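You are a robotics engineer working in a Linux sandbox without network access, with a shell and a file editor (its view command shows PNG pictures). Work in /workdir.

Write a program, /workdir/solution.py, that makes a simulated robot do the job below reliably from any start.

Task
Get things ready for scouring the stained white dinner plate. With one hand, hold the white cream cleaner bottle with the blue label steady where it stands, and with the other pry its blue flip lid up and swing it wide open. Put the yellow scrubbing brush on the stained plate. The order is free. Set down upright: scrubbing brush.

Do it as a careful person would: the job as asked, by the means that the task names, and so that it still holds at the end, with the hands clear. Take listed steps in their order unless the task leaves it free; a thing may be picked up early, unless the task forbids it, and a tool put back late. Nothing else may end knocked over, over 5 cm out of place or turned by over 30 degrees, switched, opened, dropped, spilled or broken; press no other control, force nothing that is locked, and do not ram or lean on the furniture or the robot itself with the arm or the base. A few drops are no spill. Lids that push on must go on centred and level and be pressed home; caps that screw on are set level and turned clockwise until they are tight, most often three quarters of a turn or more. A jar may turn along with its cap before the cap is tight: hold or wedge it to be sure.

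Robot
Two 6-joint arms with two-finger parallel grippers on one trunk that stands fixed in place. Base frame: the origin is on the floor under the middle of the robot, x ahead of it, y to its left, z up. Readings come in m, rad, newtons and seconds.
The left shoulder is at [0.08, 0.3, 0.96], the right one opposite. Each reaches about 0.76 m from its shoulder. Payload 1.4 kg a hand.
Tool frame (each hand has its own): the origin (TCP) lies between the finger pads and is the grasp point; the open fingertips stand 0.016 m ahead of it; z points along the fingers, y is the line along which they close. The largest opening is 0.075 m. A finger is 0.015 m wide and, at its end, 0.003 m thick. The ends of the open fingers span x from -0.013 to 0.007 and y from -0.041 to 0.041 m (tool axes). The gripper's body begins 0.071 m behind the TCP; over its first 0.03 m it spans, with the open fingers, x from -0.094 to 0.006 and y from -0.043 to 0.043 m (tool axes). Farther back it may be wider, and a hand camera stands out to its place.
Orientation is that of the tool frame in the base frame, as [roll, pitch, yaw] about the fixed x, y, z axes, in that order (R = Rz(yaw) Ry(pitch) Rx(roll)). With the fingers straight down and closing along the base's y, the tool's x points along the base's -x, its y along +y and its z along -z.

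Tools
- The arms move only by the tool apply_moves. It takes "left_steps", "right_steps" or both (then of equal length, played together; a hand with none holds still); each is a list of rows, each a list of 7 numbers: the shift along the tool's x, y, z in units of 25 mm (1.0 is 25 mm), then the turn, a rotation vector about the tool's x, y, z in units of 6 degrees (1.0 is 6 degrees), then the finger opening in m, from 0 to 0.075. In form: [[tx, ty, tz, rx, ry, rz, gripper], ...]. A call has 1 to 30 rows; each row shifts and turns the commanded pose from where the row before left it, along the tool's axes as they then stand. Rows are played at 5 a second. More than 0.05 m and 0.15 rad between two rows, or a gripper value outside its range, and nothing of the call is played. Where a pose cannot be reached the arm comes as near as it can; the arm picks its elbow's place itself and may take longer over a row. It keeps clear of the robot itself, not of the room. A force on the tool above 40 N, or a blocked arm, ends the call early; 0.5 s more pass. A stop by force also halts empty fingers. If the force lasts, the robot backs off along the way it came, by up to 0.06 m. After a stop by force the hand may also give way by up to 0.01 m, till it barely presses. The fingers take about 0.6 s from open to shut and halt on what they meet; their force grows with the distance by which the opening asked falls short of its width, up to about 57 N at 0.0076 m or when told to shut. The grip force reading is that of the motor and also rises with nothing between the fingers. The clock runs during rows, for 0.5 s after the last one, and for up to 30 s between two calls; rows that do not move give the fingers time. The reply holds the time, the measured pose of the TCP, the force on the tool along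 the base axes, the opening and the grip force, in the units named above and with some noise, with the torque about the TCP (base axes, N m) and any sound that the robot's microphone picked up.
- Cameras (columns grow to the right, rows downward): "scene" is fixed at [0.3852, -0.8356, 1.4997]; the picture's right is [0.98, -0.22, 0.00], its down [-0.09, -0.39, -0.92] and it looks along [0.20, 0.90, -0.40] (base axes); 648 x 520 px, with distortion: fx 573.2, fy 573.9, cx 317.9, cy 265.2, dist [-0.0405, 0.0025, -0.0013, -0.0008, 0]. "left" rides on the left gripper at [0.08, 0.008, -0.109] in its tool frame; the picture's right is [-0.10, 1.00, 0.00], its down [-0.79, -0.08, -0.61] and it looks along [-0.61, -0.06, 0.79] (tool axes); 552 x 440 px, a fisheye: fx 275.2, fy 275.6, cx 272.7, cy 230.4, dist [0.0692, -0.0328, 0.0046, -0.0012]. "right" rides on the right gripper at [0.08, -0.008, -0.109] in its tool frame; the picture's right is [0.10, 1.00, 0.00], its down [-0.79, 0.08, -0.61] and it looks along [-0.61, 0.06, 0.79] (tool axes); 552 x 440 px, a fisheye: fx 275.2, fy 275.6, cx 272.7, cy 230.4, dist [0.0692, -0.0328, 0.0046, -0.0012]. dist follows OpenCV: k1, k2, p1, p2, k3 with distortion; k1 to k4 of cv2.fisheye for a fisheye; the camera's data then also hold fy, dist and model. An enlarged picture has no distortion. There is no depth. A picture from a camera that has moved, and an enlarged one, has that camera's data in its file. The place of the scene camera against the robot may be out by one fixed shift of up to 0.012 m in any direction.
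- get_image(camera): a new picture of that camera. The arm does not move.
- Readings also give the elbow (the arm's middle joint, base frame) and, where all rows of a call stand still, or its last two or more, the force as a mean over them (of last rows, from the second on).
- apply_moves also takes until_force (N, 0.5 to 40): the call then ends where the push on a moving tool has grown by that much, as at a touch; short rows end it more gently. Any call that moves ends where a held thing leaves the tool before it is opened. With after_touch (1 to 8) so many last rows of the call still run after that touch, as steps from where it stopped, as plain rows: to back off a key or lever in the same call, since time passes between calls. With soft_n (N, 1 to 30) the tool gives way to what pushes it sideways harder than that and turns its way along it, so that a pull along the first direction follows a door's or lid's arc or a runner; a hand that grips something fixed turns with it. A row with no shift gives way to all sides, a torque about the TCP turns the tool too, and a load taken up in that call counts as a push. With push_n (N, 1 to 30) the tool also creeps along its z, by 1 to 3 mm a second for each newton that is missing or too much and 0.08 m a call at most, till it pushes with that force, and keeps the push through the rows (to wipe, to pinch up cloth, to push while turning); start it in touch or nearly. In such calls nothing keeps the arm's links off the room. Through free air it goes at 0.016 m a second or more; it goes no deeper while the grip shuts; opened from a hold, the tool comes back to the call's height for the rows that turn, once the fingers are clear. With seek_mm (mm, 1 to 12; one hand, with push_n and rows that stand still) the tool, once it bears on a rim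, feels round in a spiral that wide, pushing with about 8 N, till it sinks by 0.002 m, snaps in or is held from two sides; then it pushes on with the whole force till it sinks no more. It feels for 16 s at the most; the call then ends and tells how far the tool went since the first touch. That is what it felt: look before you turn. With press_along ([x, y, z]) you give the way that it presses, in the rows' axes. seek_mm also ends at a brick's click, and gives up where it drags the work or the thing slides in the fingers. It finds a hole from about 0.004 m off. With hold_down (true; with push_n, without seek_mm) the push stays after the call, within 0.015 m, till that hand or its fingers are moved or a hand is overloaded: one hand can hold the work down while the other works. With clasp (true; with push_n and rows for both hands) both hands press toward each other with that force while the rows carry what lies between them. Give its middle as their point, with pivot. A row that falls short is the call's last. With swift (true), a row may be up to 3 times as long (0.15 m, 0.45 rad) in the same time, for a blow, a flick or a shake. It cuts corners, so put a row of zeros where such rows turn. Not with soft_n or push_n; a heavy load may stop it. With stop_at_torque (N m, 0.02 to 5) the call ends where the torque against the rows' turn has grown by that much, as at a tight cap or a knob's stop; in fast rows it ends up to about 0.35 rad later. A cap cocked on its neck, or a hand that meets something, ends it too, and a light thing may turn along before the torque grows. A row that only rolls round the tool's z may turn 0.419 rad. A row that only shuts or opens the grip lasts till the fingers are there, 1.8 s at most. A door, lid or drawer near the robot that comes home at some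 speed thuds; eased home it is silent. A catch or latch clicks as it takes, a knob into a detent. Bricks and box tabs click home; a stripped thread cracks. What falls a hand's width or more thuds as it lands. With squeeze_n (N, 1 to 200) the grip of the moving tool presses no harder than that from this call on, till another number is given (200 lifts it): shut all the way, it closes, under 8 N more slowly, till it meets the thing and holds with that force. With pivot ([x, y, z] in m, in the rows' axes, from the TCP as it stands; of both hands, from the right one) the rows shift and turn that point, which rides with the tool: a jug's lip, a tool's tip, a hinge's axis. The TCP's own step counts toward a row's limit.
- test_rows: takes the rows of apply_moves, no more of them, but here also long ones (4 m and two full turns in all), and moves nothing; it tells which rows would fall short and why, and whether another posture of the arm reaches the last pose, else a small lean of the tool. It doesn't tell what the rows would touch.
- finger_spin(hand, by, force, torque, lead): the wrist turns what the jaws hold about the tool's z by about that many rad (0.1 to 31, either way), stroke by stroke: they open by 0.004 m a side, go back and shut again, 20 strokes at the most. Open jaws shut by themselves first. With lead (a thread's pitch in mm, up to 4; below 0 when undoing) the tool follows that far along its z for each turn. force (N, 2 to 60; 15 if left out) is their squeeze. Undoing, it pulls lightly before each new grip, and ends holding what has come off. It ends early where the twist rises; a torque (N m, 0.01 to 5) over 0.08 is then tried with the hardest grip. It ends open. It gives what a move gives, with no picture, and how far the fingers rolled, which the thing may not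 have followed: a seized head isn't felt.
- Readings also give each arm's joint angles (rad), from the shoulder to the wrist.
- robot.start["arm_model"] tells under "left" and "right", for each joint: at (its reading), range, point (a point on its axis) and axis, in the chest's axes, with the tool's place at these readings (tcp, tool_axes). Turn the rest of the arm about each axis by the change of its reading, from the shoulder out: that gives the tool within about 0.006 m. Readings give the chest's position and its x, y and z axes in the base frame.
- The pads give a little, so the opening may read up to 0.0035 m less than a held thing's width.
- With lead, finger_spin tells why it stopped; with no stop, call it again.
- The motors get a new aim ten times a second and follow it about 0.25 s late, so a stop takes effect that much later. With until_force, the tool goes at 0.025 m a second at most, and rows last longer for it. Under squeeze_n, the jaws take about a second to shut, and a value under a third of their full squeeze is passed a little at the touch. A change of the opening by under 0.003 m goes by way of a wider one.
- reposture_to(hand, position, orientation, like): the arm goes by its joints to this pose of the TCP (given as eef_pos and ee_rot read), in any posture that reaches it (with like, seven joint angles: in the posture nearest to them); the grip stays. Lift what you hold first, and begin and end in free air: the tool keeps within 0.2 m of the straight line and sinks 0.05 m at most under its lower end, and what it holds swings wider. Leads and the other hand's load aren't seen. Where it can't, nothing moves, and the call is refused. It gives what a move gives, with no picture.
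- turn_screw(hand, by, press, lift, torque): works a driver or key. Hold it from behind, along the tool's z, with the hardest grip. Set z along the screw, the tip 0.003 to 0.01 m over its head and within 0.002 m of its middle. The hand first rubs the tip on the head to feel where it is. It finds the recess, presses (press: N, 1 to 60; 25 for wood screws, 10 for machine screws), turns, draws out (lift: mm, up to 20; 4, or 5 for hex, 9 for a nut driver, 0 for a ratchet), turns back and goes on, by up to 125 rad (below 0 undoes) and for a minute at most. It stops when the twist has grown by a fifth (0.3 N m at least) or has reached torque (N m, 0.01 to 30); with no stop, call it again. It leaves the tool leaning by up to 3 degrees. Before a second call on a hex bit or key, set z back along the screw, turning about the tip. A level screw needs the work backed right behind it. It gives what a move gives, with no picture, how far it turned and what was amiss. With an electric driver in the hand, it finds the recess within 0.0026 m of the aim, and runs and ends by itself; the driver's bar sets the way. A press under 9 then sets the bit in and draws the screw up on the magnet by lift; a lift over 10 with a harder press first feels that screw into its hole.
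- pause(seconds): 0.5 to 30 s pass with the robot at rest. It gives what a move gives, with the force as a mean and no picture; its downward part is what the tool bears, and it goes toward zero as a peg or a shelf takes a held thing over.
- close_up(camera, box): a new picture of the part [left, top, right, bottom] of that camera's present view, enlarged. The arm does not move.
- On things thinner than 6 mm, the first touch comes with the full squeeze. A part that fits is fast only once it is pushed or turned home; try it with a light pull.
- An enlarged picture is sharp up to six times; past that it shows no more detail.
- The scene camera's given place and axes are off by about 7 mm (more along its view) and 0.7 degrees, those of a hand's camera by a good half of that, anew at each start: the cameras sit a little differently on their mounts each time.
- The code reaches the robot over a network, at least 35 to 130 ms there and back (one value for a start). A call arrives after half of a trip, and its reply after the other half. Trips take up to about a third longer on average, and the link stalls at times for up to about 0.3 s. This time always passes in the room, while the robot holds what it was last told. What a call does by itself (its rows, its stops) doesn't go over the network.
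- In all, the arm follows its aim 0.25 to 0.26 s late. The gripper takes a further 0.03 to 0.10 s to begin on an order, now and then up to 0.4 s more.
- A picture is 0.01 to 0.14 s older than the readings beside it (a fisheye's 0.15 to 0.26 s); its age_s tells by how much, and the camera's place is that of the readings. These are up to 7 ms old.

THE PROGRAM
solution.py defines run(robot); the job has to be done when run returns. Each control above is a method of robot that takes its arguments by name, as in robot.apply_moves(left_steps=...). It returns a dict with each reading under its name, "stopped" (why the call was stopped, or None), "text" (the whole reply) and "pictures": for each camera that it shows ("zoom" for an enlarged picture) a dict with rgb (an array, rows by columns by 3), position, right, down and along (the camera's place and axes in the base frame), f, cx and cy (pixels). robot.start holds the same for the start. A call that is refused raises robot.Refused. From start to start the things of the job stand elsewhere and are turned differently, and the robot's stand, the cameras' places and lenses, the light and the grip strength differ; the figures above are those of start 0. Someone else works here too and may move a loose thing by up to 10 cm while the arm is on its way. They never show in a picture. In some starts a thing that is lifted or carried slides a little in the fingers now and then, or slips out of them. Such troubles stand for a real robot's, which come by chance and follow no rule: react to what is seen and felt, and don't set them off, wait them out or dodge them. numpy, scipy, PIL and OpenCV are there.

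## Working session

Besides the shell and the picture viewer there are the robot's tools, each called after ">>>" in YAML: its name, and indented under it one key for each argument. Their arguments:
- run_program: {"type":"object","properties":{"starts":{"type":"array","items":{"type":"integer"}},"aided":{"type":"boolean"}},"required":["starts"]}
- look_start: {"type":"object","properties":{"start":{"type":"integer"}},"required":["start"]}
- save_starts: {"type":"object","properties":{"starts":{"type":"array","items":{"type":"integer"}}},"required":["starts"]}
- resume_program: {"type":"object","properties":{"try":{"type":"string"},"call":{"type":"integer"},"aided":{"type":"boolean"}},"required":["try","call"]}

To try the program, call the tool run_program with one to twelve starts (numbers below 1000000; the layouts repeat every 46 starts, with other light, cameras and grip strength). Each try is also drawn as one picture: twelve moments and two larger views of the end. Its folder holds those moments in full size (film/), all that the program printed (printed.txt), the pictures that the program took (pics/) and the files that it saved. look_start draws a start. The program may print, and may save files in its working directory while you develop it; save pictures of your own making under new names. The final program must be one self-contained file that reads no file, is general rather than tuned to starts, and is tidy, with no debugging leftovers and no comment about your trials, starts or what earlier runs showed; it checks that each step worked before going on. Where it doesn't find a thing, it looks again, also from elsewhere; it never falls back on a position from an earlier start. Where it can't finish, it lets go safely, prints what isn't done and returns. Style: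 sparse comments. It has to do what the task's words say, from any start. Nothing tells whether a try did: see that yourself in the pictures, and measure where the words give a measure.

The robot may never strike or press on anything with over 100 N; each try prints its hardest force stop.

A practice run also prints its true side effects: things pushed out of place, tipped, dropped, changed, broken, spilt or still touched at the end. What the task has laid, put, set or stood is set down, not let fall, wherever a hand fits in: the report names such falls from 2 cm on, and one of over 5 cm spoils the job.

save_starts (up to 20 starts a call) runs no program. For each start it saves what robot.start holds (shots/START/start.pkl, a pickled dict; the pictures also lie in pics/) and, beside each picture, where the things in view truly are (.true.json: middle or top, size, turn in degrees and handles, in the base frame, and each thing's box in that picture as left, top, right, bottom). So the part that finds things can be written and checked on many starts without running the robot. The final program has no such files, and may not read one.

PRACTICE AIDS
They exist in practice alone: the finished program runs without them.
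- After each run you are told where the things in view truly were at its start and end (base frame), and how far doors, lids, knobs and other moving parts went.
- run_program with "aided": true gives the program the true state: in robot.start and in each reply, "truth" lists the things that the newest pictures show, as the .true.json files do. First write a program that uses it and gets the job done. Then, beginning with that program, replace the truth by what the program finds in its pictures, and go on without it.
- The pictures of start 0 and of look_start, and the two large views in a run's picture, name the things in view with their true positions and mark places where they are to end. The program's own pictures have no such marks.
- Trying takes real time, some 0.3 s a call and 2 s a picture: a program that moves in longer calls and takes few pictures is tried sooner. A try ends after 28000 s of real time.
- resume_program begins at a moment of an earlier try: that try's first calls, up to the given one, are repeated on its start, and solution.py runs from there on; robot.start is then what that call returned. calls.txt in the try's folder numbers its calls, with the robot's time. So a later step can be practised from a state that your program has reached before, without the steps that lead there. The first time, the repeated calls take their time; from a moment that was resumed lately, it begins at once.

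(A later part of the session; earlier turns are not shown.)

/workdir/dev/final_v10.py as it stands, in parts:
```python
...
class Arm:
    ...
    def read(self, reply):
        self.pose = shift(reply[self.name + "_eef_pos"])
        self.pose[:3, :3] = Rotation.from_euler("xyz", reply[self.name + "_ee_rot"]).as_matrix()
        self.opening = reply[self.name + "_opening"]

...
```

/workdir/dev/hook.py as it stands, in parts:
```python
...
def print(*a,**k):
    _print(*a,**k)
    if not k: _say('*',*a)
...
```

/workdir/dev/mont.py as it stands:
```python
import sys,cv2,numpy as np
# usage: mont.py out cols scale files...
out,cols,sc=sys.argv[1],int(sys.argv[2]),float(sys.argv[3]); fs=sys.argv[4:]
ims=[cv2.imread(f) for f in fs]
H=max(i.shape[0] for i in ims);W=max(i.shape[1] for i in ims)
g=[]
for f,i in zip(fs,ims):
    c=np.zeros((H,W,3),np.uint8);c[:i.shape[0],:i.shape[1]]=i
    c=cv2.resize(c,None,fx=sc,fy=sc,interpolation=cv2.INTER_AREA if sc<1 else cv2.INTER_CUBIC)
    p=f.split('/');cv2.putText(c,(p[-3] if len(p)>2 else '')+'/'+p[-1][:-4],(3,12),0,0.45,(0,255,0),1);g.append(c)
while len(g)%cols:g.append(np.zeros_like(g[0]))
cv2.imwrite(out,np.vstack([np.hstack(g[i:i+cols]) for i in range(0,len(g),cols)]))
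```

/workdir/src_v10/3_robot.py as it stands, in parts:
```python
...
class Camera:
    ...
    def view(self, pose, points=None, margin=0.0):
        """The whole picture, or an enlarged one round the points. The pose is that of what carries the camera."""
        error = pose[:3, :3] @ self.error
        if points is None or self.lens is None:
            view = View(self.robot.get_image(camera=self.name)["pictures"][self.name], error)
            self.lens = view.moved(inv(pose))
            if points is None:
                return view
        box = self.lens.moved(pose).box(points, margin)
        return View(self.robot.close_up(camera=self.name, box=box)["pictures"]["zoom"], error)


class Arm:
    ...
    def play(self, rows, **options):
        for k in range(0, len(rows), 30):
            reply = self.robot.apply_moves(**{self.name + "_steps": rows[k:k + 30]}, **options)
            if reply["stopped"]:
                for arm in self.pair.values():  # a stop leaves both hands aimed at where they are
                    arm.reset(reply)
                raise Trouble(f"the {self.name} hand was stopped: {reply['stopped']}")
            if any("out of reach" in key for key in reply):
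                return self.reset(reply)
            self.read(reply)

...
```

View /workdir/runs/082_start1440/film.png

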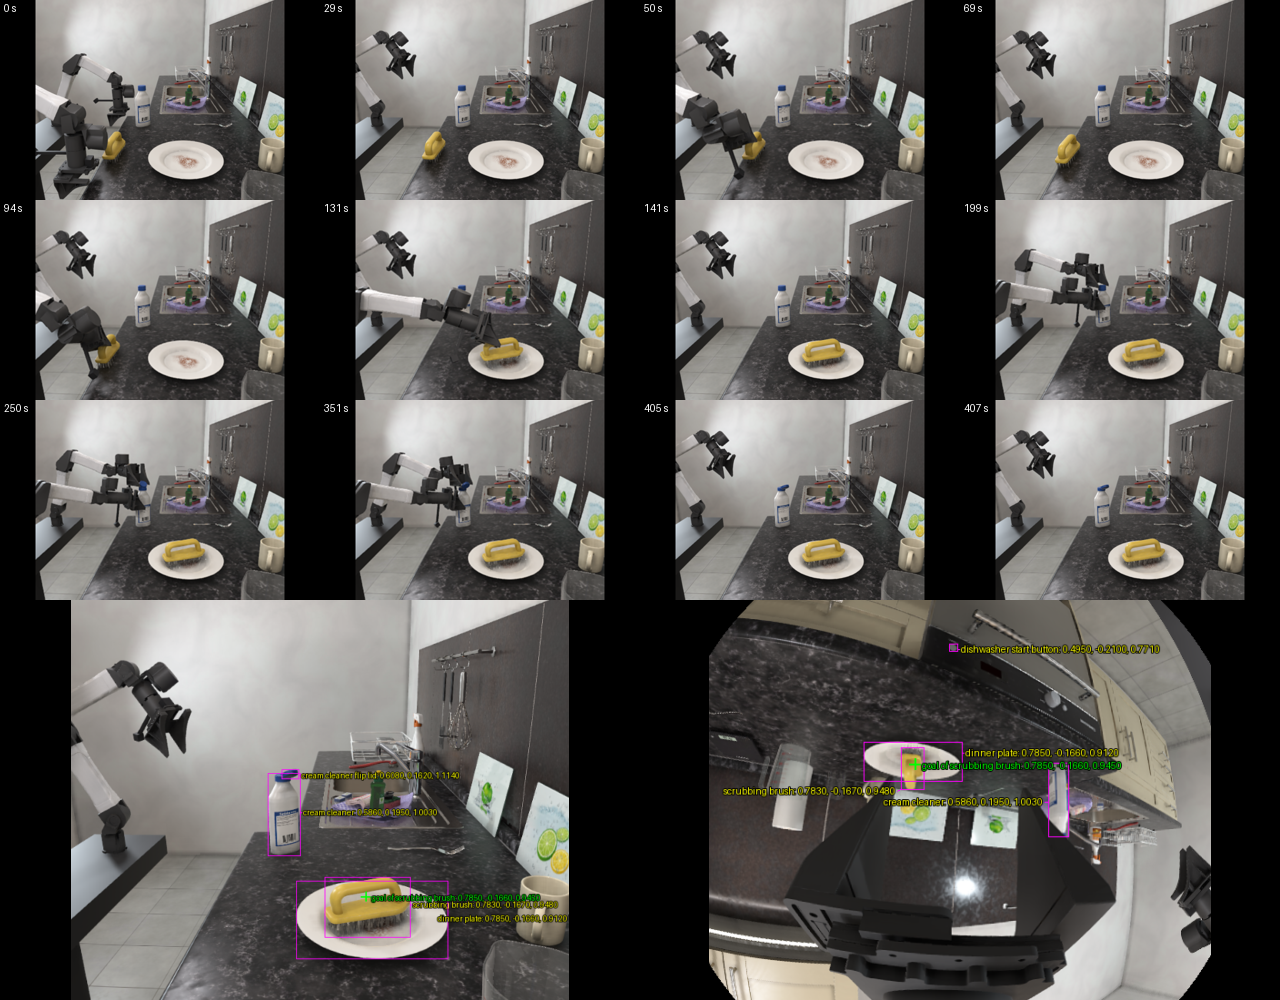

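>>> run_program:
  starts: [1462,1463,1464,1465,1466,1467,1468,1469,1470,1471,1472,1473]

```text
start 1462: the program ran to its end; ended at 343 s after 241 calls; force stops 0; side effects: none; picture: runs/084_start1462/film.png
truly, at the start (base frame, m): cream cleaner middle [0.588, 0.171, 1.003], turned 68.0 degrees; cream cleaner flip lid middle [0.588, 0.171, 1.11], turned to -0.0 degrees (shut 0.0, open 150.0); scrubbing brush middle [0.454, -0.001, 0.942], turned 24.0 degrees; dinner plate middle [0.77, -0.006, 0.912], turned -90.0 degrees; dishwasher power button middle [0.395, 0.23, 0.771], slid to -0.0 (shut 0.0, open 0.002); dishwasher program dial middle [0.386, 0.17, 0.777], turned to 0.0 degrees (shut 0.0, open 240.0); dishwasher start button middle [0.395, -0.11, 0.771], slid to -0.0 (shut 0.0, open 0.002); middle cupboard drawer middle [0.606, -0.436, 0.771], slid to 0.0 (shut 0.0, open 0.473)
truly, at the end (base frame, m): cream cleaner middle [0.592, 0.169, 1.003], turned 67.0 degrees; cream cleaner flip lid middle [0.556, 0.184, 1.114], turned to 147.9 degrees (shut 0.0, open 150.0); scrubbing brush middle [0.767, -0.001, 0.948], turned 20.0 degrees; dinner plate middle [0.77, -0.006, 0.912], turned -90.0 degrees; dishwasher power button middle [0.395, 0.23, 0.771], slid to -0.0 (shut 0.0, open 0.002); dishwasher program dial middle [0.386, 0.17, 0.777], turned to 0.0 degrees (shut 0.0, open 240.0); dishwasher start button middle [0.395, -0.11, 0.771], slid to -0.0 (shut 0.0, open 0.002)
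truly, parts that move: cream cleaner flip lid turns from 0 (shut) to 150 (open) degrees: -0 at the start, -0 to 147.9 on the way, 147.9 at the end; dishwasher power button slides from 0 (shut) to 2 (open) mm: -0 at the start, -0 to -0 on the way, -0 at the end; dishwasher program dial turns from 0 (shut) to 240 (open) degrees: 0 at the start, 0 to 0 on the way, 0 at the end; dishwasher start button slides from 0 (shut) to 2 (open) mm: -0 at the start, -0 to -0 on the way, -0 at the end; middle cupboard drawer slides from 0 (shut) to 473 (open) mm: 0 at the start, 0 to 0 on the way, 0 at the end

start 1463: the program ran to its end; ended at 384 s after 267 calls; force stops 0; side effects: none; picture: runs/084_start1463/film.png
truly, at the start (base frame, m): cream cleaner middle [0.491, -0.065, 1.003], turned 23.0 degrees; cream cleaner flip lid middle [0.491, -0.065, 1.11], turned to -0.0 degrees (shut 0.0, open 150.0); scrubbing brush middle [0.586, -0.299, 0.942], turned 88.0 degrees; dinner plate middle [0.786, -0.266, 0.912], turned -177.0 degrees; dishwasher power button middle [0.445, 0.23, 0.771], slid to -0.0 (shut 0.0, open 0.002); dishwasher program dial middle [0.436, 0.17, 0.777], turned to 0.0 degrees (shut 0.0, open 240.0); dishwasher start button middle [0.445, -0.11, 0.771], slid to -0.0 (shut 0.0, open 0.002); middle cupboard drawer middle [0.656, -0.436, 0.771], slid to 0.0 (shut 0.0, open 0.473)
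truly, at the end (base frame, m): cream cleaner middle [0.492, -0.059, 1.003], turned 24.0 degrees; cream cleaner flip lid middle [0.475, -0.023, 1.114], turned to 150.0 degrees (shut 0.0, open 150.0); scrubbing brush middle [0.755, -0.181, 0.948], turned 11.0 degrees; dinner plate middle [0.753, -0.181, 0.912], turned -175.0 degrees; dishwasher program dial middle [0.436, 0.17, 0.777], turned to 0.0 degrees (shut 0.0, open 240.0)
truly, parts that move: cream cleaner flip lid turns from 0 (shut) to 150 (open) degrees: -0 at the start, -0 to 150 on the way, 150 at the end; dishwasher power button slides from 0 (shut) to 2 (open) mm: -0 at the start, -0 to -0 on the way, -0 at the end; dishwasher program dial turns from 0 (shut) to 240 (open) degrees: 0 at the start, 0 to 0 on the way, 0 at the end; dishwasher start button slides from 0 (shut) to 2 (open) mm: -0 at the start, -0 to -0 on the way, -0 at the end; middle cupboard drawer slides from 0 (shut) to 473 (open) mm: 0 at the start, 0 to 0 on the way, 0 at the end

start 1464: the program ran to its end; ended at 393 s after 265 calls; force stops 0; side effects: none; picture: runs/084_start1464/film.png
truly, at the start (base frame, m): cream cleaner middle [0.627, 0.216, 1.003], turned 0.0 degrees; cream cleaner flip lid middle [0.627, 0.216, 1.11], turned to -0.0 degrees (shut 0.0, open 150.0); scrubbing brush middle [0.476, 0.078, 0.942], turned -124.0 degrees; dinner plate middle [0.752, 0.024, 0.912], turned 169.0 degrees; dishwasher power button middle [0.445, 0.28, 0.771], slid to -0.0 (shut 0.0, open 0.002); dishwasher program dial middle [0.436, 0.22, 0.777], turned to 0.0 degrees (shut 0.0, open 240.0); dishwasher start button middle [0.445, -0.06, 0.771], slid to -0.0 (shut 0.0, open 0.002); middle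 cupboard drawer middle [0.656, -0.386, 0.771], slid to 0.0 (shut 0.0, open 0.473)
truly, at the end (base frame, m): cream cleaner middle [0.629, 0.215, 1.003], turned 10.0 degrees; cream cleaner flip lid middle [0.622, 0.253, 1.116], turned to 143.8 degrees (shut 0.0, open 150.0); scrubbing brush middle [0.747, 0.022, 0.948], turned -22.0 degrees; dinner plate middle [0.752, 0.024, 0.912], turned 169.0 degrees; dishwasher program dial middle [0.436, 0.22, 0.777], turned to 0.0 degrees (shut 0.0, open 240.0)
truly, parts that move: cream cleaner flip lid turns from 0 (shut) to 150 (open) degrees: -0 at the start, -0 to 143.8 on the way, 143.8 at the end; dishwasher power button slides from 0 (shut) to 2 (open) mm: -0 at the start, -0 to -0 on the way, -0 at the end; dishwasher program dial turns from 0 (shut) to 240 (open) degrees: 0 at the start, 0 to 0 on the way, 0 at the end; dishwasher start button slides from 0 (shut) to 2 (open) mm: -0 at the start, -0 to -0 on the way, -0 at the end; middle cupboard drawer slides from 0 (shut) to 473 (open) mm: 0 at the start, 0 to 0 on the way, 0 at the end; pull nozzle slides from 0 (shut) to 4 (open) mm: -0 at the start, -0 to -0 on the way, -0 at the end

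start 1465: the program ran to its end; ended at 274 s after 189 calls; force stops 0; side effects: none; picture: runs/084_start1465/film.png
truly, at the start (base frame, m): cream cleaner middle [0.433, 0.152, 1.003], turned 60.0 degrees; cream cleaner flip lid middle [0.433, 0.152, 1.11], turned to -0.0 degrees (shut 0.0, open 150.0); scrubbing brush middle [0.548, -0.142, 0.942], turned -105.0 degrees; dinner plate middle [0.77, -0.187, 0.912], turned -90.0 degrees; dishwasher power button middle [0.395, 0.28, 0.771], slid to -0.0 (shut 0.0, open 0.002); dishwasher program dial middle [0.386, 0.22, 0.777], turned to 0.0 degrees (shut 0.0, open 240.0); dishwasher start button middle [0.395, -0.06, 0.771], slid to -0.0 (shut 0.0, open 0.002); middle cupboard drawer middle [0.606, -0.386, 0.771], slid to 0.0 (shut 0.0, open 0.473); teaspoon middle [0.65, -0.55, 0.907], turned -90.0 degrees
truly, at the end (base frame, m): cream cleaner middle [0.437, 0.152, 1.003], turned 61.0 degrees; cream cleaner flip lid middle [0.403, 0.171, 1.114], turned to 150.0 degrees (shut 0.0, open 150.0); scrubbing brush middle [0.766, -0.191, 0.948], turned -172.0 degrees; dinner plate middle [0.77, -0.187, 0.912], turned -90.0 degrees; dishwasher program dial middle [0.386, 0.22, 0.777], turned to 0.0 degrees (shut 0.0, open 240.0)
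truly, parts that move: cream cleaner flip lid turns from 0 (shut) to 150 (open) degrees: -0 at the start, -0 to 150 on the way, 150 at the end; dishwasher power button slides from 0 (shut) to 2 (open) mm: -0 at the start, -0 to -0 on the way, -0 at the end; dishwasher program dial turns from 0 (shut) to 240 (open) degrees: 0 at the start, 0 to 0 on the way, 0 at the end; dishwasher start button slides from 0 (shut) to 2 (open) mm: -0 at the start, -0 to -0 on the way, -0 at the end; middle cupboard drawer slides from 0 (shut) to 473 (open) mm: 0 at the start, 0 to 0 on the way, 0 at the end
the brush has been moved

start 1466: the program ran to its end; ended at 280 s after 186 calls; force stops 0; side effects: none; picture: runs/084_start1466/film.png
truly, at the start (base frame, m): cream cleaner middle [0.533, 0.294, 1.003], turned -53.0 degrees; cream cleaner flip lid middle [0.533, 0.294, 1.11], turned to -0.0 degrees (shut 0.0, open 150.0); scrubbing brush middle [0.532, 0.098, 0.942], turned -137.0 degrees; dinner plate middle [0.718, -0.17, 0.912], turned -179.0 degrees; dishwasher power button middle [0.395, 0.18, 0.771], slid to -0.0 (shut 0.0, open 0.002); dishwasher start button middle [0.395, -0.16, 0.771], slid to -0.0 (shut 0.0, open 0.002); dishwasher program dial middle [0.386, 0.12, 0.777], turned to 0.0 degrees (shut 0.0, open 240.0); middle cupboard drawer middle [0.606, -0.486, 0.771], slid to 0.0 (shut 0.0, open 0.473)
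truly, at the end (base frame, m): cream cleaner middle [0.531, 0.292, 1.003], turned -54.0 degrees; cream cleaner flip lid middle [0.562, 0.315, 1.116], turned to 143.3 degrees (shut 0.0, open 150.0); scrubbing brush middle [0.722, -0.168, 0.948], turned -170.0 degrees; dinner plate middle [0.718, -0.17, 0.912], turned -179.0 degrees; dishwasher start button middle [0.395, -0.16, 0.771], slid to -0.0 (shut 0.0, open 0.002); dishwasher program dial middle [0.386, 0.12, 0.777], turned to 0.0 degrees (shut 0.0, open 240.0)
truly, parts that move: cream cleaner flip lid turns from 0 (shut) to 150 (open) degrees: -0 at the start, -0 to 143.3 on the way, 143.3 at the end; dishwasher power button slides from 0 (shut) to 2 (open) mm: -0 at the start, -0 to -0 on the way, -0 at the end; dishwasher start button slides from 0 (shut) to 2 (open) mm: -0 at the start, -0 to -0 on the way, -0 at the end; dishwasher program dial turns from 0 (shut) to 240 (open) degrees: 0 at the start, 0 to 0 on the way, 0 at the end; middle cupboard drawer slides from 0 (shut) to 473 (open) mm: 0 at the start, 0 to 0 on the way, 0 at the end; pull nozzle slides from 0 (shut) to 4 (open) mm: -0 at the start, -0 to -0 on the way, -0 at the end

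start 1467: the program ran to its end; ended at 440 s after 315 calls; force stops 0; side effects: none; picture: runs/084_start1467/film.png
truly, at the start (base frame, m): cream cleaner middle [0.603, 0.122, 1.003], turned 45.0 degrees; cream cleaner flip lid middle [0.603, 0.122, 1.11], turned to -0.0 degrees (shut 0.0, open 150.0); scrubbing brush middle [0.612, -0.19, 0.942], turned 96.0 degrees; dinner plate middle [0.81, -0.154, 0.912], turned 90.0 degrees; dishwasher start button middle [0.445, -0.26, 0.771], slid to -0.0 (shut 0.0, open 0.002); dishwasher power button middle [0.445, 0.08, 0.771], slid to -0.0 (shut 0.0, open 0.002); dishwasher program dial middle [0.436, 0.02, 0.777], turned to 0.0 degrees (shut 0.0, open 240.0)
truly, at the end (base frame, m): cream cleaner middle [0.604, 0.124, 1.003], turned 46.0 degrees; cream cleaner flip lid middle [0.575, 0.152, 1.114], turned to 150.0 degrees (shut 0.0, open 150.0); scrubbing brush middle [0.813, -0.156, 0.948], turned 9.0 degrees; dinner plate middle [0.81, -0.154, 0.912], turned 90.0 degrees; dishwasher start button middle [0.445, -0.26, 0.771], slid to -0.0 (shut 0.0, open 0.002)
truly, parts that move: cream cleaner flip lid turns from 0 (shut) to 150 (open) degrees: -0 at the start, -0 to 150 on the way, 150 at the end; dishwasher start button slides from 0 (shut) to 2 (open) mm: -0 at the start, -0 to -0 on the way, -0 at the end; dishwasher power button slides from 0 (shut) to 2 (open) mm: -0 at the start, -0 to -0 on the way, -0 at the end; dishwasher program dial turns from 0 (shut) to 240 (open) degrees: 0 at the start, 0 to 0 on the way, 0 at the end; pull nozzle slides from 0 (shut) to 4 (open) mm: -0 at the start, -0 to -0 on the way, -0 at the end

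start 1468: the program ran to its end; ended at 208 s after 142 calls; force stops 0; side effects: scrubbing brush tipped; scrubbing brush on the floor; scrubbing brush was dropped, not set down; picture: runs/084_start1468/film.png
truly, at the start (base frame, m): cream cleaner middle [0.64, -0.118, 1.003], turned -47.0 degrees; cream cleaner flip lid middle [0.64, -0.118, 1.11], turned to -0.0 degrees (shut 0.0, open 150.0); scrubbing brush middle [0.471, -0.336, 0.942], turned 32.0 degrees; dinner plate middle [0.622, -0.609, 0.912], turned -135.0 degrees; dishwasher program dial middle [0.464, -0.223, 0.777], turned to 0.0 degrees (shut 0.0, open 240.0); dishwasher start button middle [0.272, -0.428, 0.771], slid to -0.0 (shut 0.0, open 0.002); dishwasher power button middle [0.512, -0.187, 0.771], slid to -0.0 (shut 0.0, open 0.002)
truly, at the end (base frame, m): cream cleaner middle [0.64, -0.118, 1.003], turned -47.0 degrees; cream cleaner flip lid middle [0.64, -0.118, 1.11], turned to -0.0 degrees (shut 0.0, open 150.0); scrubbing brush middle [0.388, -0.144, 0.026], turned -174.0 degrees; dinner plate middle [0.622, -0.609, 0.912], turned -135.0 degrees; dishwasher start button middle [0.272, -0.428, 0.771], slid to -0.0 (shut 0.0, open 0.002); dishwasher program dial middle [0.464, -0.223, 0.777], turned to 0.0 degrees (shut 0.0, open 240.0)
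truly, parts that move: cream cleaner flip lid turns from 0 (shut) to 150 (open) degrees: -0 at the start, -0 to -0 on the way, -0 at the end; dishwasher program dial turns from 0 (shut) to 240 (open) degrees: 0 at the start, 0 to 0 on the way, 0 at the end; dishwasher start button slides from 0 (shut) to 2 (open) mm: -0 at the start, -0 to -0 on the way, -0 at the end; dishwasher power button slides from 0 (shut) to 2 (open) mm: -0 at the start, -0 to -0 on the way, -0 at the end
the right hand was stopped: stopped in row 1 (right hand): the held thing left the tool; the commanded pose is now the measured one
the right hand was stopped: stopped in row 3 (right hand): the held thing left the tool; the commanded pose is now the measured one
the brush is not to be seen
the brush is not to be seen
Not done: the things could not all be found, so the job is unfinished or unchecked.

start 1469: the program ran to its end; ended at 322 s after 222 calls; force stops 0; side effects: none; picture: runs/084_start1469/film.png
truly, at the start (base frame, m): cream cleaner middle [0.589, 0.181, 1.003], turned 14.0 degrees; cream cleaner flip lid middle [0.589, 0.181, 1.11], turned to -0.0 degrees (shut 0.0, open 150.0); scrubbing brush middle [0.499, -0.225, 0.942], turned 55.0 degrees; dinner plate middle [0.783, -0.22, 0.912], turned -90.0 degrees; dishwasher power button middle [0.445, 0.18, 0.771], slid to -0.0 (shut 0.0, open 0.002); dishwasher start button middle [0.445, -0.16, 0.771], slid to -0.0 (shut 0.0, open 0.002); dishwasher program dial middle [0.436, 0.12, 0.777], turned to 0.0 degrees (shut 0.0, open 240.0); middle cupboard drawer middle [0.656, -0.486, 0.771], slid to 0.0 (shut 0.0, open 0.473)
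truly, at the end (base frame, m): cream cleaner middle [0.588, 0.181, 1.003], turned 18.0 degrees; cream cleaner flip lid middle [0.576, 0.218, 1.114], turned to 150.0 degrees (shut 0.0, open 150.0); scrubbing brush middle [0.779, -0.216, 0.948], turned 7.0 degrees; dinner plate middle [0.783, -0.22, 0.912], turned -90.0 degrees; dishwasher start button middle [0.445, -0.16, 0.771], slid to -0.0 (shut 0.0, open 0.002)
truly, parts that move: cream cleaner flip lid turns from 0 (shut) to 150 (open) degrees: -0 at the start, -0 to 150 on the way, 150 at the end; dishwasher power button slides from 0 (shut) to 2 (open) mm: -0 at the start, -0 to -0 on the way, -0 at the end; dishwasher start button slides from 0 (shut) to 2 (open) mm: -0 at the start, -0 to -0 on the way, -0 at the end; dishwasher program dial turns from 0 (shut) to 240 (open) degrees: 0 at the start, 0 to 0 on the way, 0 at the end; middle cupboard drawer slides from 0 (shut) to 473 (open) mm: 0 at the start, 0 to 0 on the way, 0 at the end; pull nozzle slides from 0 (shut) to 4 (open) mm: -0 at the start, -0 to -0 on the way, -0 at the end

start 1470: the program ran to its end; ended at 330 s after 234 calls; force stops 0; side effects: none; picture: runs/084_start1470/film.png
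truly, at the start (base frame, m): cream cleaner middle [0.512, 0.142, 1.003], turned -109.0 degrees; cream cleaner flip lid middle [0.512, 0.142, 1.11], turned to -0.0 degrees (shut 0.0, open 150.0); scrubbing brush middle [0.547, -0.193, 0.942], turned -100.0 degrees; dinner plate middle [0.798, -0.33, 0.912], turned -1.0 degrees; dishwasher start button middle [0.445, -0.36, 0.771], slid to -0.0 (shut 0.0, open 0.002); dishwasher program dial middle [0.436, -0.08, 0.777], turned to 0.0 degrees (shut 0.0, open 240.0); dishwasher power button middle [0.445, -0.02, 0.771], slid to -0.0 (shut 0.0, open 0.002); dishwasher tablet middle [0.679, 0.553, 0.903], turned -126.0 degrees; striped dishcloth middle [0.764, 0.484, 0.922], its own corners [[0.76, 0.403, 0.913], [0.758, 0.405, 0.91], [0.763, 0.402, 0.924], [0.762, 0.402, 0.918]], 27% lying open; washing-up liquid bottle middle [0.804, 0.394, 0.966], turned -135.0 degrees; checked tea towel middle [0.799, 0.454, 0.903], its own corners [[0.82, 0.303, 0.899], [0.819, 0.305, 0.896], [0.821, 0.3, 0.926], [0.821, 0.298, 0.921]], 27% lying open; dishwasher tablet middle [0.705, 0.604, 0.904], turned -126.0 degrees; bottle cap middle [0.806, 0.394, 1.019], turned -135.0 degrees; pull nozzle middle [0.806, 0.394, 1.037], slid to -0.0 (shut 0.0, open 0.004)
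truly, at the end (base frame, m): cream cleaner middle [0.512, 0.144, 1.003], turned -109.0 degrees; cream cleaner flip lid middle [0.549, 0.131, 1.115], turned to 144.9 degrees (shut 0.0, open 150.0); scrubbing brush middle [0.798, -0.337, 0.948], turned -173.0 degrees; dinner plate middle [0.795, -0.33, 0.912], turned -1.0 degrees; dishwasher start button middle [0.445, -0.36, 0.771], slid to -0.0 (shut 0.0, open 0.002)
truly, parts that move: cream cleaner flip lid turns from 0 (shut) to 150 (open) degrees: -0 at the start, -0 to 144.9 on the way, 144.9 at the end; dishwasher start button slides from 0 (shut) to 2 (open) mm: -0 at the start, -0 to -0 on the way, -0 at the end; dishwasher program dial turns from 0 (shut) to 240 (open) degrees: 0 at the start, 0 to 0 on the way, 0 at the end; dishwasher power button slides from 0 (shut) to 2 (open) mm: -0 at the start, -0 to -0 on the way, -0 at the end; pull nozzle slides from 0 (shut) to 4 (open) mm: -0 at the start, -0 to -0 on the way, -0 at the end

start 1471: the program ran to its end; ended at 492 s after 333 calls; force stops 0; side effects: none; picture: runs/084_start1471/film.png
truly, at the start (base frame, m): cream cleaner middle [0.553, 0.063, 1.003], turned 147.0 degrees; cream cleaner flip lid middle [0.553, 0.063, 1.11], turned to -0.0 degrees (shut 0.0, open 150.0); scrubbing brush middle [0.564, -0.247, 0.942], turned 151.0 degrees; dinner plate middle [0.811, -0.17, 0.912], turned -90.0 degrees; dishwasher power button middle [0.495, 0.23, 0.771], slid to -0.0 (shut 0.0, open 0.002); dishwasher program dial middle [0.486, 0.17, 0.777], turned to 0.0 degrees (shut 0.0, open 240.0); dishwasher start button middle [0.495, -0.11, 0.771], slid to -0.0 (shut 0.0, open 0.002); middle cupboard drawer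 middle [0.706, -0.436, 0.771], slid to 0.0 (shut 0.0, open 0.473)
truly, at the end (base frame, m): cream cleaner middle [0.558, 0.066, 1.003], turned 148.0 degrees; cream cleaner flip lid middle [0.537, 0.032, 1.114], turned to 150.0 degrees (shut 0.0, open 150.0); scrubbing brush middle [0.812, -0.161, 0.948], turned -172.0 degrees; dinner plate middle [0.812, -0.17, 0.912], turned -90.0 degrees
truly, parts that move: cream cleaner flip lid turns from 0 (shut) to 150 (open) degrees: -0 at the start, -0 to 150 on the way, 150 at the end; dishwasher power button slides from 0 (shut) to 2 (open) mm: -0 at the start, -0 to -0 on the way, -0 at the end; dishwasher program dial turns from 0 (shut) to 240 (open) degrees: 0 at the start, 0 to 0 on the way, 0 at the end; dishwasher start button slides from 0 (shut) to 2 (open) mm: -0 at the start, -0 to -0 on the way, -0 at the end; middle cupboard drawer slides from 0 (shut) to 473 (open) mm: 0 at the start, 0 to 0 on the way, 0 at the end

start 1472: the program ran to its end; ended at 253 s after 174 calls; force stops 0; side effects: none; picture: runs/084_start1472/film.png
truly, at the start (base frame, m): cream cleaner middle [0.458, 0.198, 1.003], turned -83.0 degrees; cream cleaner flip lid middle [0.458, 0.198, 1.11], turned to -0.0 degrees (shut 0.0, open 150.0); scrubbing brush middle [0.485, -0.124, 0.942], turned 72.0 degrees; dinner plate middle [0.725, -0.1, 0.912], turned 107.0 degrees; dishwasher power button middle [0.395, 0.28, 0.771], slid to -0.0 (shut 0.0, open 0.002); dishwasher program dial middle [0.386, 0.22, 0.777], turned to 0.0 degrees (shut 0.0, open 240.0); dishwasher start button middle [0.395, -0.06, 0.771], slid to -0.0 (shut 0.0, open 0.002); middle cupboard drawer middle [0.606, -0.386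, 0.771], slid to 0.0 (shut 0.0, open 0.473); teaspoon middle [0.65, -0.55, 0.907], turned -90.0 degrees
truly, at the end (base frame, m): cream cleaner middle [0.457, 0.197, 1.003], turned -83.0 degrees; cream cleaner flip lid middle [0.496, 0.202, 1.115], turned to 146.1 degrees (shut 0.0, open 150.0); scrubbing brush middle [0.729, -0.099, 0.948], turned 14.0 degrees; dinner plate middle [0.726, -0.099, 0.912], turned 108.0 degrees; dishwasher program dial middle [0.386, 0.22, 0.777], turned to 0.0 degrees (shut 0.0, open 240.0)
truly, parts that move: cream cleaner flip lid turns from 0 (shut) to 150 (open) degrees: -0 at the start, -0 to 146.1 on the way, 146.1 at the end; dishwasher power button slides from 0 (shut) to 2 (open) mm: -0 at the start, -0 to -0 on the way, -0 at the end; dishwasher program dial turns from 0 (shut) to 240 (open) degrees: 0 at the start, 0 to 0 on the way, 0 at the end; dishwasher start button slides from 0 (shut) to 2 (open) mm: -0 at the start, -0 to -0 on the way, -0 at the end; middle cupboard drawer slides from 0 (shut) to 473 (open) mm: 0 at the start, 0 to 0 on the way, 0 at the end

start 1473: the program ran to its end; ended at 366 s after 257 calls; force stops 0; side effects: none; picture: runs/084_start1473/film.png
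truly, at the start (base frame, m): cream cleaner middle [0.497, 0.098, 1.003], turned 26.0 degrees; cream cleaner flip lid middle [0.497, 0.098, 1.11], turned to -0.0 degrees (shut 0.0, open 150.0); scrubbing brush middle [0.562, -0.091, 0.942], turned 33.0 degrees; dinner plate middle [0.82, -0.229, 0.912], turned -90.0 degrees; dishwasher start button middle [0.445, -0.26, 0.771], slid to -0.0 (shut 0.0, open 0.002); dishwasher power button middle [0.445, 0.08, 0.771], slid to -0.0 (shut 0.0, open 0.002); dishwasher program dial middle [0.436, 0.02, 0.777], turned to 0.0 degrees (shut 0.0, open 240.0)
truly, at the end (base frame, m): cream cleaner middle [0.495, 0.105, 1.003], turned 27.0 degrees; cream cleaner flip lid middle [0.477, 0.14, 1.114], turned to 148.8 degrees (shut 0.0, open 150.0); scrubbing brush middle [0.824, -0.232, 0.948], turned 7.0 degrees; dinner plate middle [0.821, -0.229, 0.912], turned -90.0 degrees; dishwasher start button middle [0.445, -0.26, 0.771], slid to -0.0 (shut 0.0, open 0.002)
truly, parts that move: cream cleaner flip lid turns from 0 (shut) to 150 (open) degrees: -0 at the start, -0 to 148.8 on the way, 148.8 at the end; dishwasher start button slides from 0 (shut) to 2 (open) mm: -0 at the start, -0 to -0 on the way, -0 at the end; dishwasher power button slides from 0 (shut) to 2 (open) mm: -0 at the start, -0 to -0 on the way, -0 at the end; dishwasher program dial turns from 0 (shut) to 240 (open) degrees: 0 at the start, 0 to 0 on the way, 0 at the end
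the brush has been moved
```

View /workdir/runs/084_start1468/film.png

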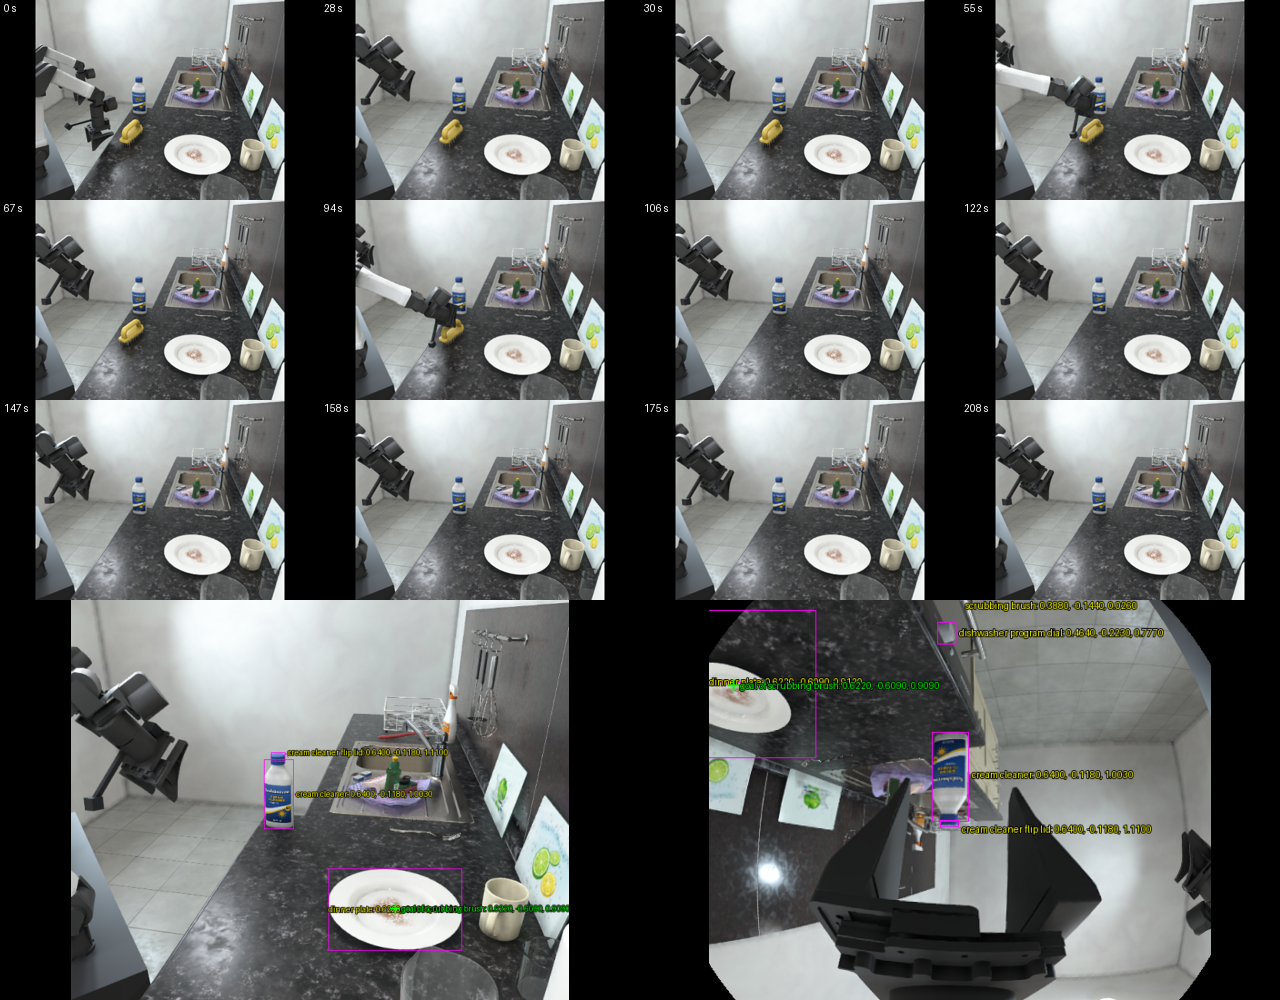

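```bash
cd /workdir && sed -n 28,110p runs/084_start1468/calls.txt | tr '\n' ';' | sed 's/apply_moves/M/g; s/close_up/Z/g; s/get_image/I/g'; echo; ls runs/084_start1468/pics/*.png | xargs -n1 basename | tr '\n' ' '; ls runs/084_start1468/film
```

```text
28 40.3 s M;29 40.4 s Z;30 40.6 s Z;31 42.1 s M;32 44.5 s M;33 44.6 s Z;34 45.9 s M;35 48.3 s M;36 48.5 s Z;37 50.1 s M;38 52.4 s M;39 54.0 s M;40 55.2 s M;41 56.3 s M;42 57.9 s M;43 60.1 s M;44 65.3 s M;45 65.4 s I;46 65.8 s Z;47 65.9 s I;48 66.7 s Z;49 67.0 s I;50 67.6 s Z;51 70.8 s M;52 74.6 s M;53 74.7 s Z;54 77.3 s M;55 77.4 s Z;56 77.5 s Z;57 79.1 s M;58 81.4 s M;59 81.5 s Z;60 82.8 s M;61 85.2 s M;62 86.0 s M;63 88.3 s M;64 88.4 s Z;65 89.9 s M;66 92.3 s M;67 93.7 s M;68 94.8 s M;69 95.6 s M;70 96.8 s M;71 98.4 s M;72 100.5 s M;73 105.8 s M;74 105.9 s I;75 106.3 s Z;76 106.4 s I;77 107.2 s Z;78 107.6 s I;79 107.9 s Z;80 109.2 s I;81 109.3 s Z;82 110.7 s I;83 111.0 s Z;84 115.8 s M;85 115.8 s I;86 116.1 s Z;87 121.9 s M;88 121.9 s I;89 122.1 s Z;90 125.1 s M;91 125.1 s I;92 125.3 s Z;93 127.8 s M;94 128.8 s M;95 134.0 s M;96 137.6 s M;97 137.7 s I;98 138.0 s Z;99 143.7 s M;100 143.8 s I;101 144.1 s Z;102 147.1 s M;103 147.2 s I;104 147.5 s Z;105 149.9 s M;106 150.9 s M;107 156.1 s M;108 156.2 s I;109 156.6 s Z;110 156.8 s I;
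000_left.png 000_right.png 000_scene.png 004_left.png 005_zoom.png 007_zoom.png 009_zoom.png 015_right.png 016_zoom.png 018_zoom.png 020_zoom.png 023_scene.png 024_zoom.png 025_scene.png 026_zoom.png 027_scene.png 028_zoom.png 032_zoom.png 034_zoom.png 035_zoom.png 039_zoom.png 042_zoom.png 054_scene.png 055_zoom.png 056_scene.png 057_zoom.png 058_scene.png 059_zoom.png 063_zoom.png 065_zoom.png 066_zoom.png 070_zoom.png 076_zoom.png 088_scene.png 089_zoom.png 090_scene.png 091_zoom.png 092_scene.png 093_zoom.png 094_left.png 095_zoom.png 096_right.png 097_zoom.png 100_scene.png 101_zoom.png 103_left.png 105_zoom.png 107_left.png 108_zoom.png 115_scene.png 116_zoom.png 118_right.png 119_zoom.png 122_right.png 123_zoom.png 128_scene.png 129_zoom.png 130_scene.png 131_zoom.png 132_scene.png 133_zoom.png 134_left.png 135_zoom.png 136_right.png 137_zoom.png 140_scene.png 141_zoom.png 143_left.png 144_zoom.png 147_left.png 148_zoom.png 154_scene.png 155_zoom.png 157_right.png 158_zoom.png 160_right.png 161_zoom.png 162_zoom.png 00_0s.png
01_28s.png
02_30s.png
03_55s.png
04_67s.png
05_94s.png
06_106s.png
07_122s.png
08_147s.png
09_158s.png
10_175s.png
11_208s.png
```

```bash
cd /workdir && cat > solution.py <<'E'
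def run(robot):
    print(robot.start["text"][:900])
    for k in range(2):
        r = robot.get_image(camera="scene")
        print(r["time"], [(t["name"], t["centre"], t.get("tilt"), t["yaw"]) for t in r["truth"] if "brush" in t["name"]])
        robot.pause(seconds=1)
E
python dev/mont.py dev/m.png 3 1 runs/084_start1468/pics/028_zoom.png runs/084_start1468/pics/059_zoom.png runs/084_start1468/film/05_94s.png
```

```text
(no output)
```

>>> resume_program:
  try: "084_start1468"
  call: 70
  aided: true

```text
start 1468: the program crashed; ended at 97 s after 1 calls; force stops 0; side effects: scrubbing brush tipped; scrubbing brush on the floor; scrubbing brush was dropped, not set down; picture: runs/085_start1468/film.png
truly, at the start (base frame, m): cream cleaner middle [0.64, -0.118, 1.003], turned -47.0 degrees; cream cleaner flip lid middle [0.64, -0.118, 1.11], turned to -0.0 degrees (shut 0.0, open 150.0); scrubbing brush middle [0.471, -0.336, 0.942], turned 32.0 degrees; dinner plate middle [0.622, -0.609, 0.912], turned -135.0 degrees; dishwasher program dial middle [0.464, -0.223, 0.777], turned to 0.0 degrees (shut 0.0, open 240.0); dishwasher start button middle [0.272, -0.428, 0.771], slid to -0.0 (shut 0.0, open 0.002); dishwasher power button middle [0.512, -0.187, 0.771], slid to -0.0 (shut 0.0, open 0.002)
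truly, at the end (base frame, m): cream cleaner middle [0.64, -0.118, 1.003], turned -47.0 degrees; cream cleaner flip lid middle [0.64, -0.118, 1.11], turned to -0.0 degrees (shut 0.0, open 150.0); dinner plate middle [0.622, -0.609, 0.912], turned -135.0 degrees; dishwasher program dial middle [0.464, -0.223, 0.777], turned to 0.0 degrees (shut 0.0, open 240.0); dishwasher power button middle [0.512, -0.187, 0.771], slid to -0.0 (shut 0.0, open 0.002)
truly, parts that move: cream cleaner flip lid turns from 0 (shut) to 150 (open) degrees: -0 at the start, -0 to -0 on the way, -0 at the end; dishwasher program dial turns from 0 (shut) to 240 (open) degrees: 0 at the start, 0 to 0 on the way, 0 at the end; dishwasher start button slides from 0 (shut) to 2 (open) mm: -0 at the start, -0 to -0 on the way, -0 at the end; dishwasher power button slides from 0 (shut) to 2 (open) mm: -0 at the start, -0 to -0 on the way, -0 at the end
time: 96.8
left_eef_pos: [0.2707, 0.3013, 1.1497]
left_ee_rot: [3.134, 0.738, 2.704]
left_contact_force: [-1.4, 0.0, 0.1]
left_torque: [-0.04, 0.01, 0.0]
left_opening: 0.0749
left_grip_force: 0.1
left_joint angles: [-0.239, -0.442, 0.0, 1.545, 1.417, 1.141, -0.534]
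left_elbow: [-0.03, 0.278, 1.1989]
right_eef_pos: [0.4775, -0.3548, 1.0424]
right_ee_rot: [-3.054, 1.03, -2.651]
right_contact_force: [2.7, -1.2, 0.9]
right_torque: [-0.03, 0.02, 0.01]
right_opening: 0.0
right_grip_force: 42.2
right_joint angles: [-0.311, -0.035, 0.0, 1.897, 0.374, 0.986, -0.461]
right_elbow: [0.0699, -0.303, 1.2239]
right joints allow a turn about the tool's z of: [2.618, -1.571]
chest position: [-0.0001, 0.0001, 0.9599]
chest axes: [[1.0, 0.0, 0.0], [0.0, 1.0, 0.0], [0.0, 0.0, 1.0]]
heard: thud
stopped in row 3 (right hand): the held thing left the tool; the commanded pose is now the measured one
Traceback (most recent call last):
  File "solution.py", line 5, in run
    print(r["time"], [(t["name"], t["centre"], t.get("tilt"), t["yaw"]) for t in r["truth"] if "brush" in t["name"]])
          ~^^^^^^^^
KeyError: 'time'
```

View /workdir/dev/m.png

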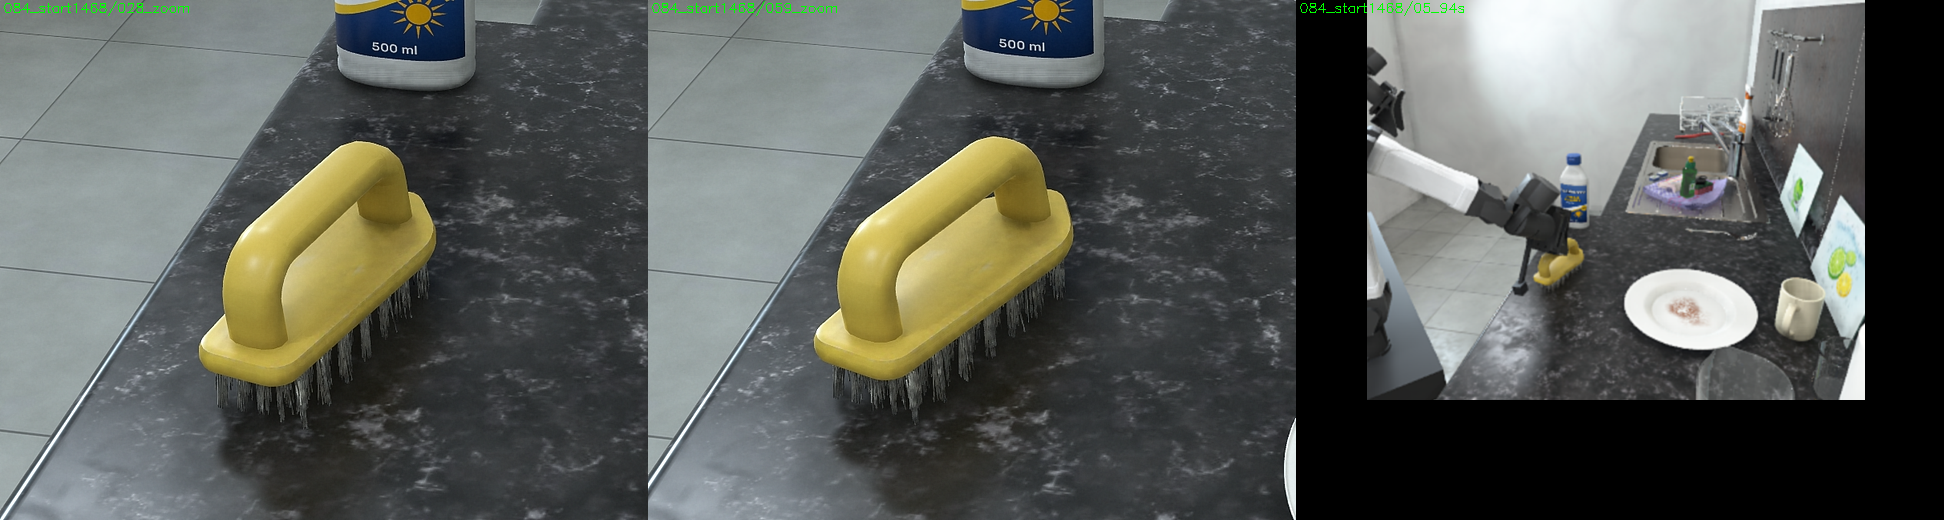

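```bash
cd /workdir && cp dev/final_v10.py solution.py && cat > dev/t95.py <<'E'
import glob,re,collections
rows=[]
for f in sorted(glob.glob('runs/0[5-8]*_start*/dbg.txt')):
    L=open(f).read().split('\n');plan=None;j=None;pre=None
    for i,l in enumerate(L):
        if l.startswith('plan '): plan=l.split()[1]
        m=re.match(r'fit\d+ c\d+ Brush q\S+ \S.*true \[(\d+) (-?\d+) (\d+)\|(\S+) ',l)
        if m: pre=m.groups()
        m=re.match(r'  c(\d+) jaws',l)
        if m: j=int(m[1])
        m=re.match(r'c(\d+) apply_moves stopped in row (\d+).*left the tool',l)
        if m and plan in('brush','right') and j:
            post=None
            for l2 in L[i:]:
                m2=re.match(r'fit\d+ c\d+ Brush q\S+ \S.*true \[(\d+) (-?\d+) (\d+)\|(\S+) ',l2)
                if m2: post=m2.groups();break
            if post and pre: rows.append((f.split('/')[1],plan,int(m[1])-j,int(m[2]),round(((int(post[0])-int(pre[0]))**2+(int(post[1])-int(pre[1]))**2)**.5),post[3]))
seen=set();out=[]
for r in rows:
    k=(r[0].split('start')[1],)+r[1:4]
    if k not in seen: seen.add(k);out.append(r)
print(len(out))
c=collections.defaultdict(list)
for r in out: c[r[1],r[2]].append('%s:%d/%.0f'%(r[0].split('start')[1],r[4],float(r[5])))
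for k in sorted(c): print(k,len(c[k]),' '.join(c[k]))
E
python dev/t95.py; grep -l "left the tool" runs/0[5-8]*/printed.txt | sed 's/.*start//; s/.printed.txt//' | sort -n | uniq | tr '\n' ' '; ls -d runs/0[5-8]* | sed 's/.*start//' | sort -u | wc -l
```

```text
26
('brush', 1) 2 1294:8/0 1325:7/0
('brush', 2) 13 187:26/0 210:19/0 216:36/0 178:1/0 861:17/0 927:7/0 1045:9/0 901:5/0 907:10/0 1188:10/0 1313:20/0 1325:18/0 1305:47/0
('brush', 3) 4 231:56/0 234:27/0 346:81/106 1285:48/0
('brush', 4) 2 465:53/106 1325:10/0
('brush', 6) 3 234:131/0 465:109/0 1045:69/106
('brush', 7) 1 1183:71/106
('brush', 8) 1 901:187/108
178 187 210 216 231 234 238 300 311 346 465 482 493 692 696 716 721 730 733 782 789 811 817 861 901 907 927 1045 1183 1188 1285 1294 1305 1313 1317 1325 1383 1384 1385 1440 1454 1457 1468 222
```

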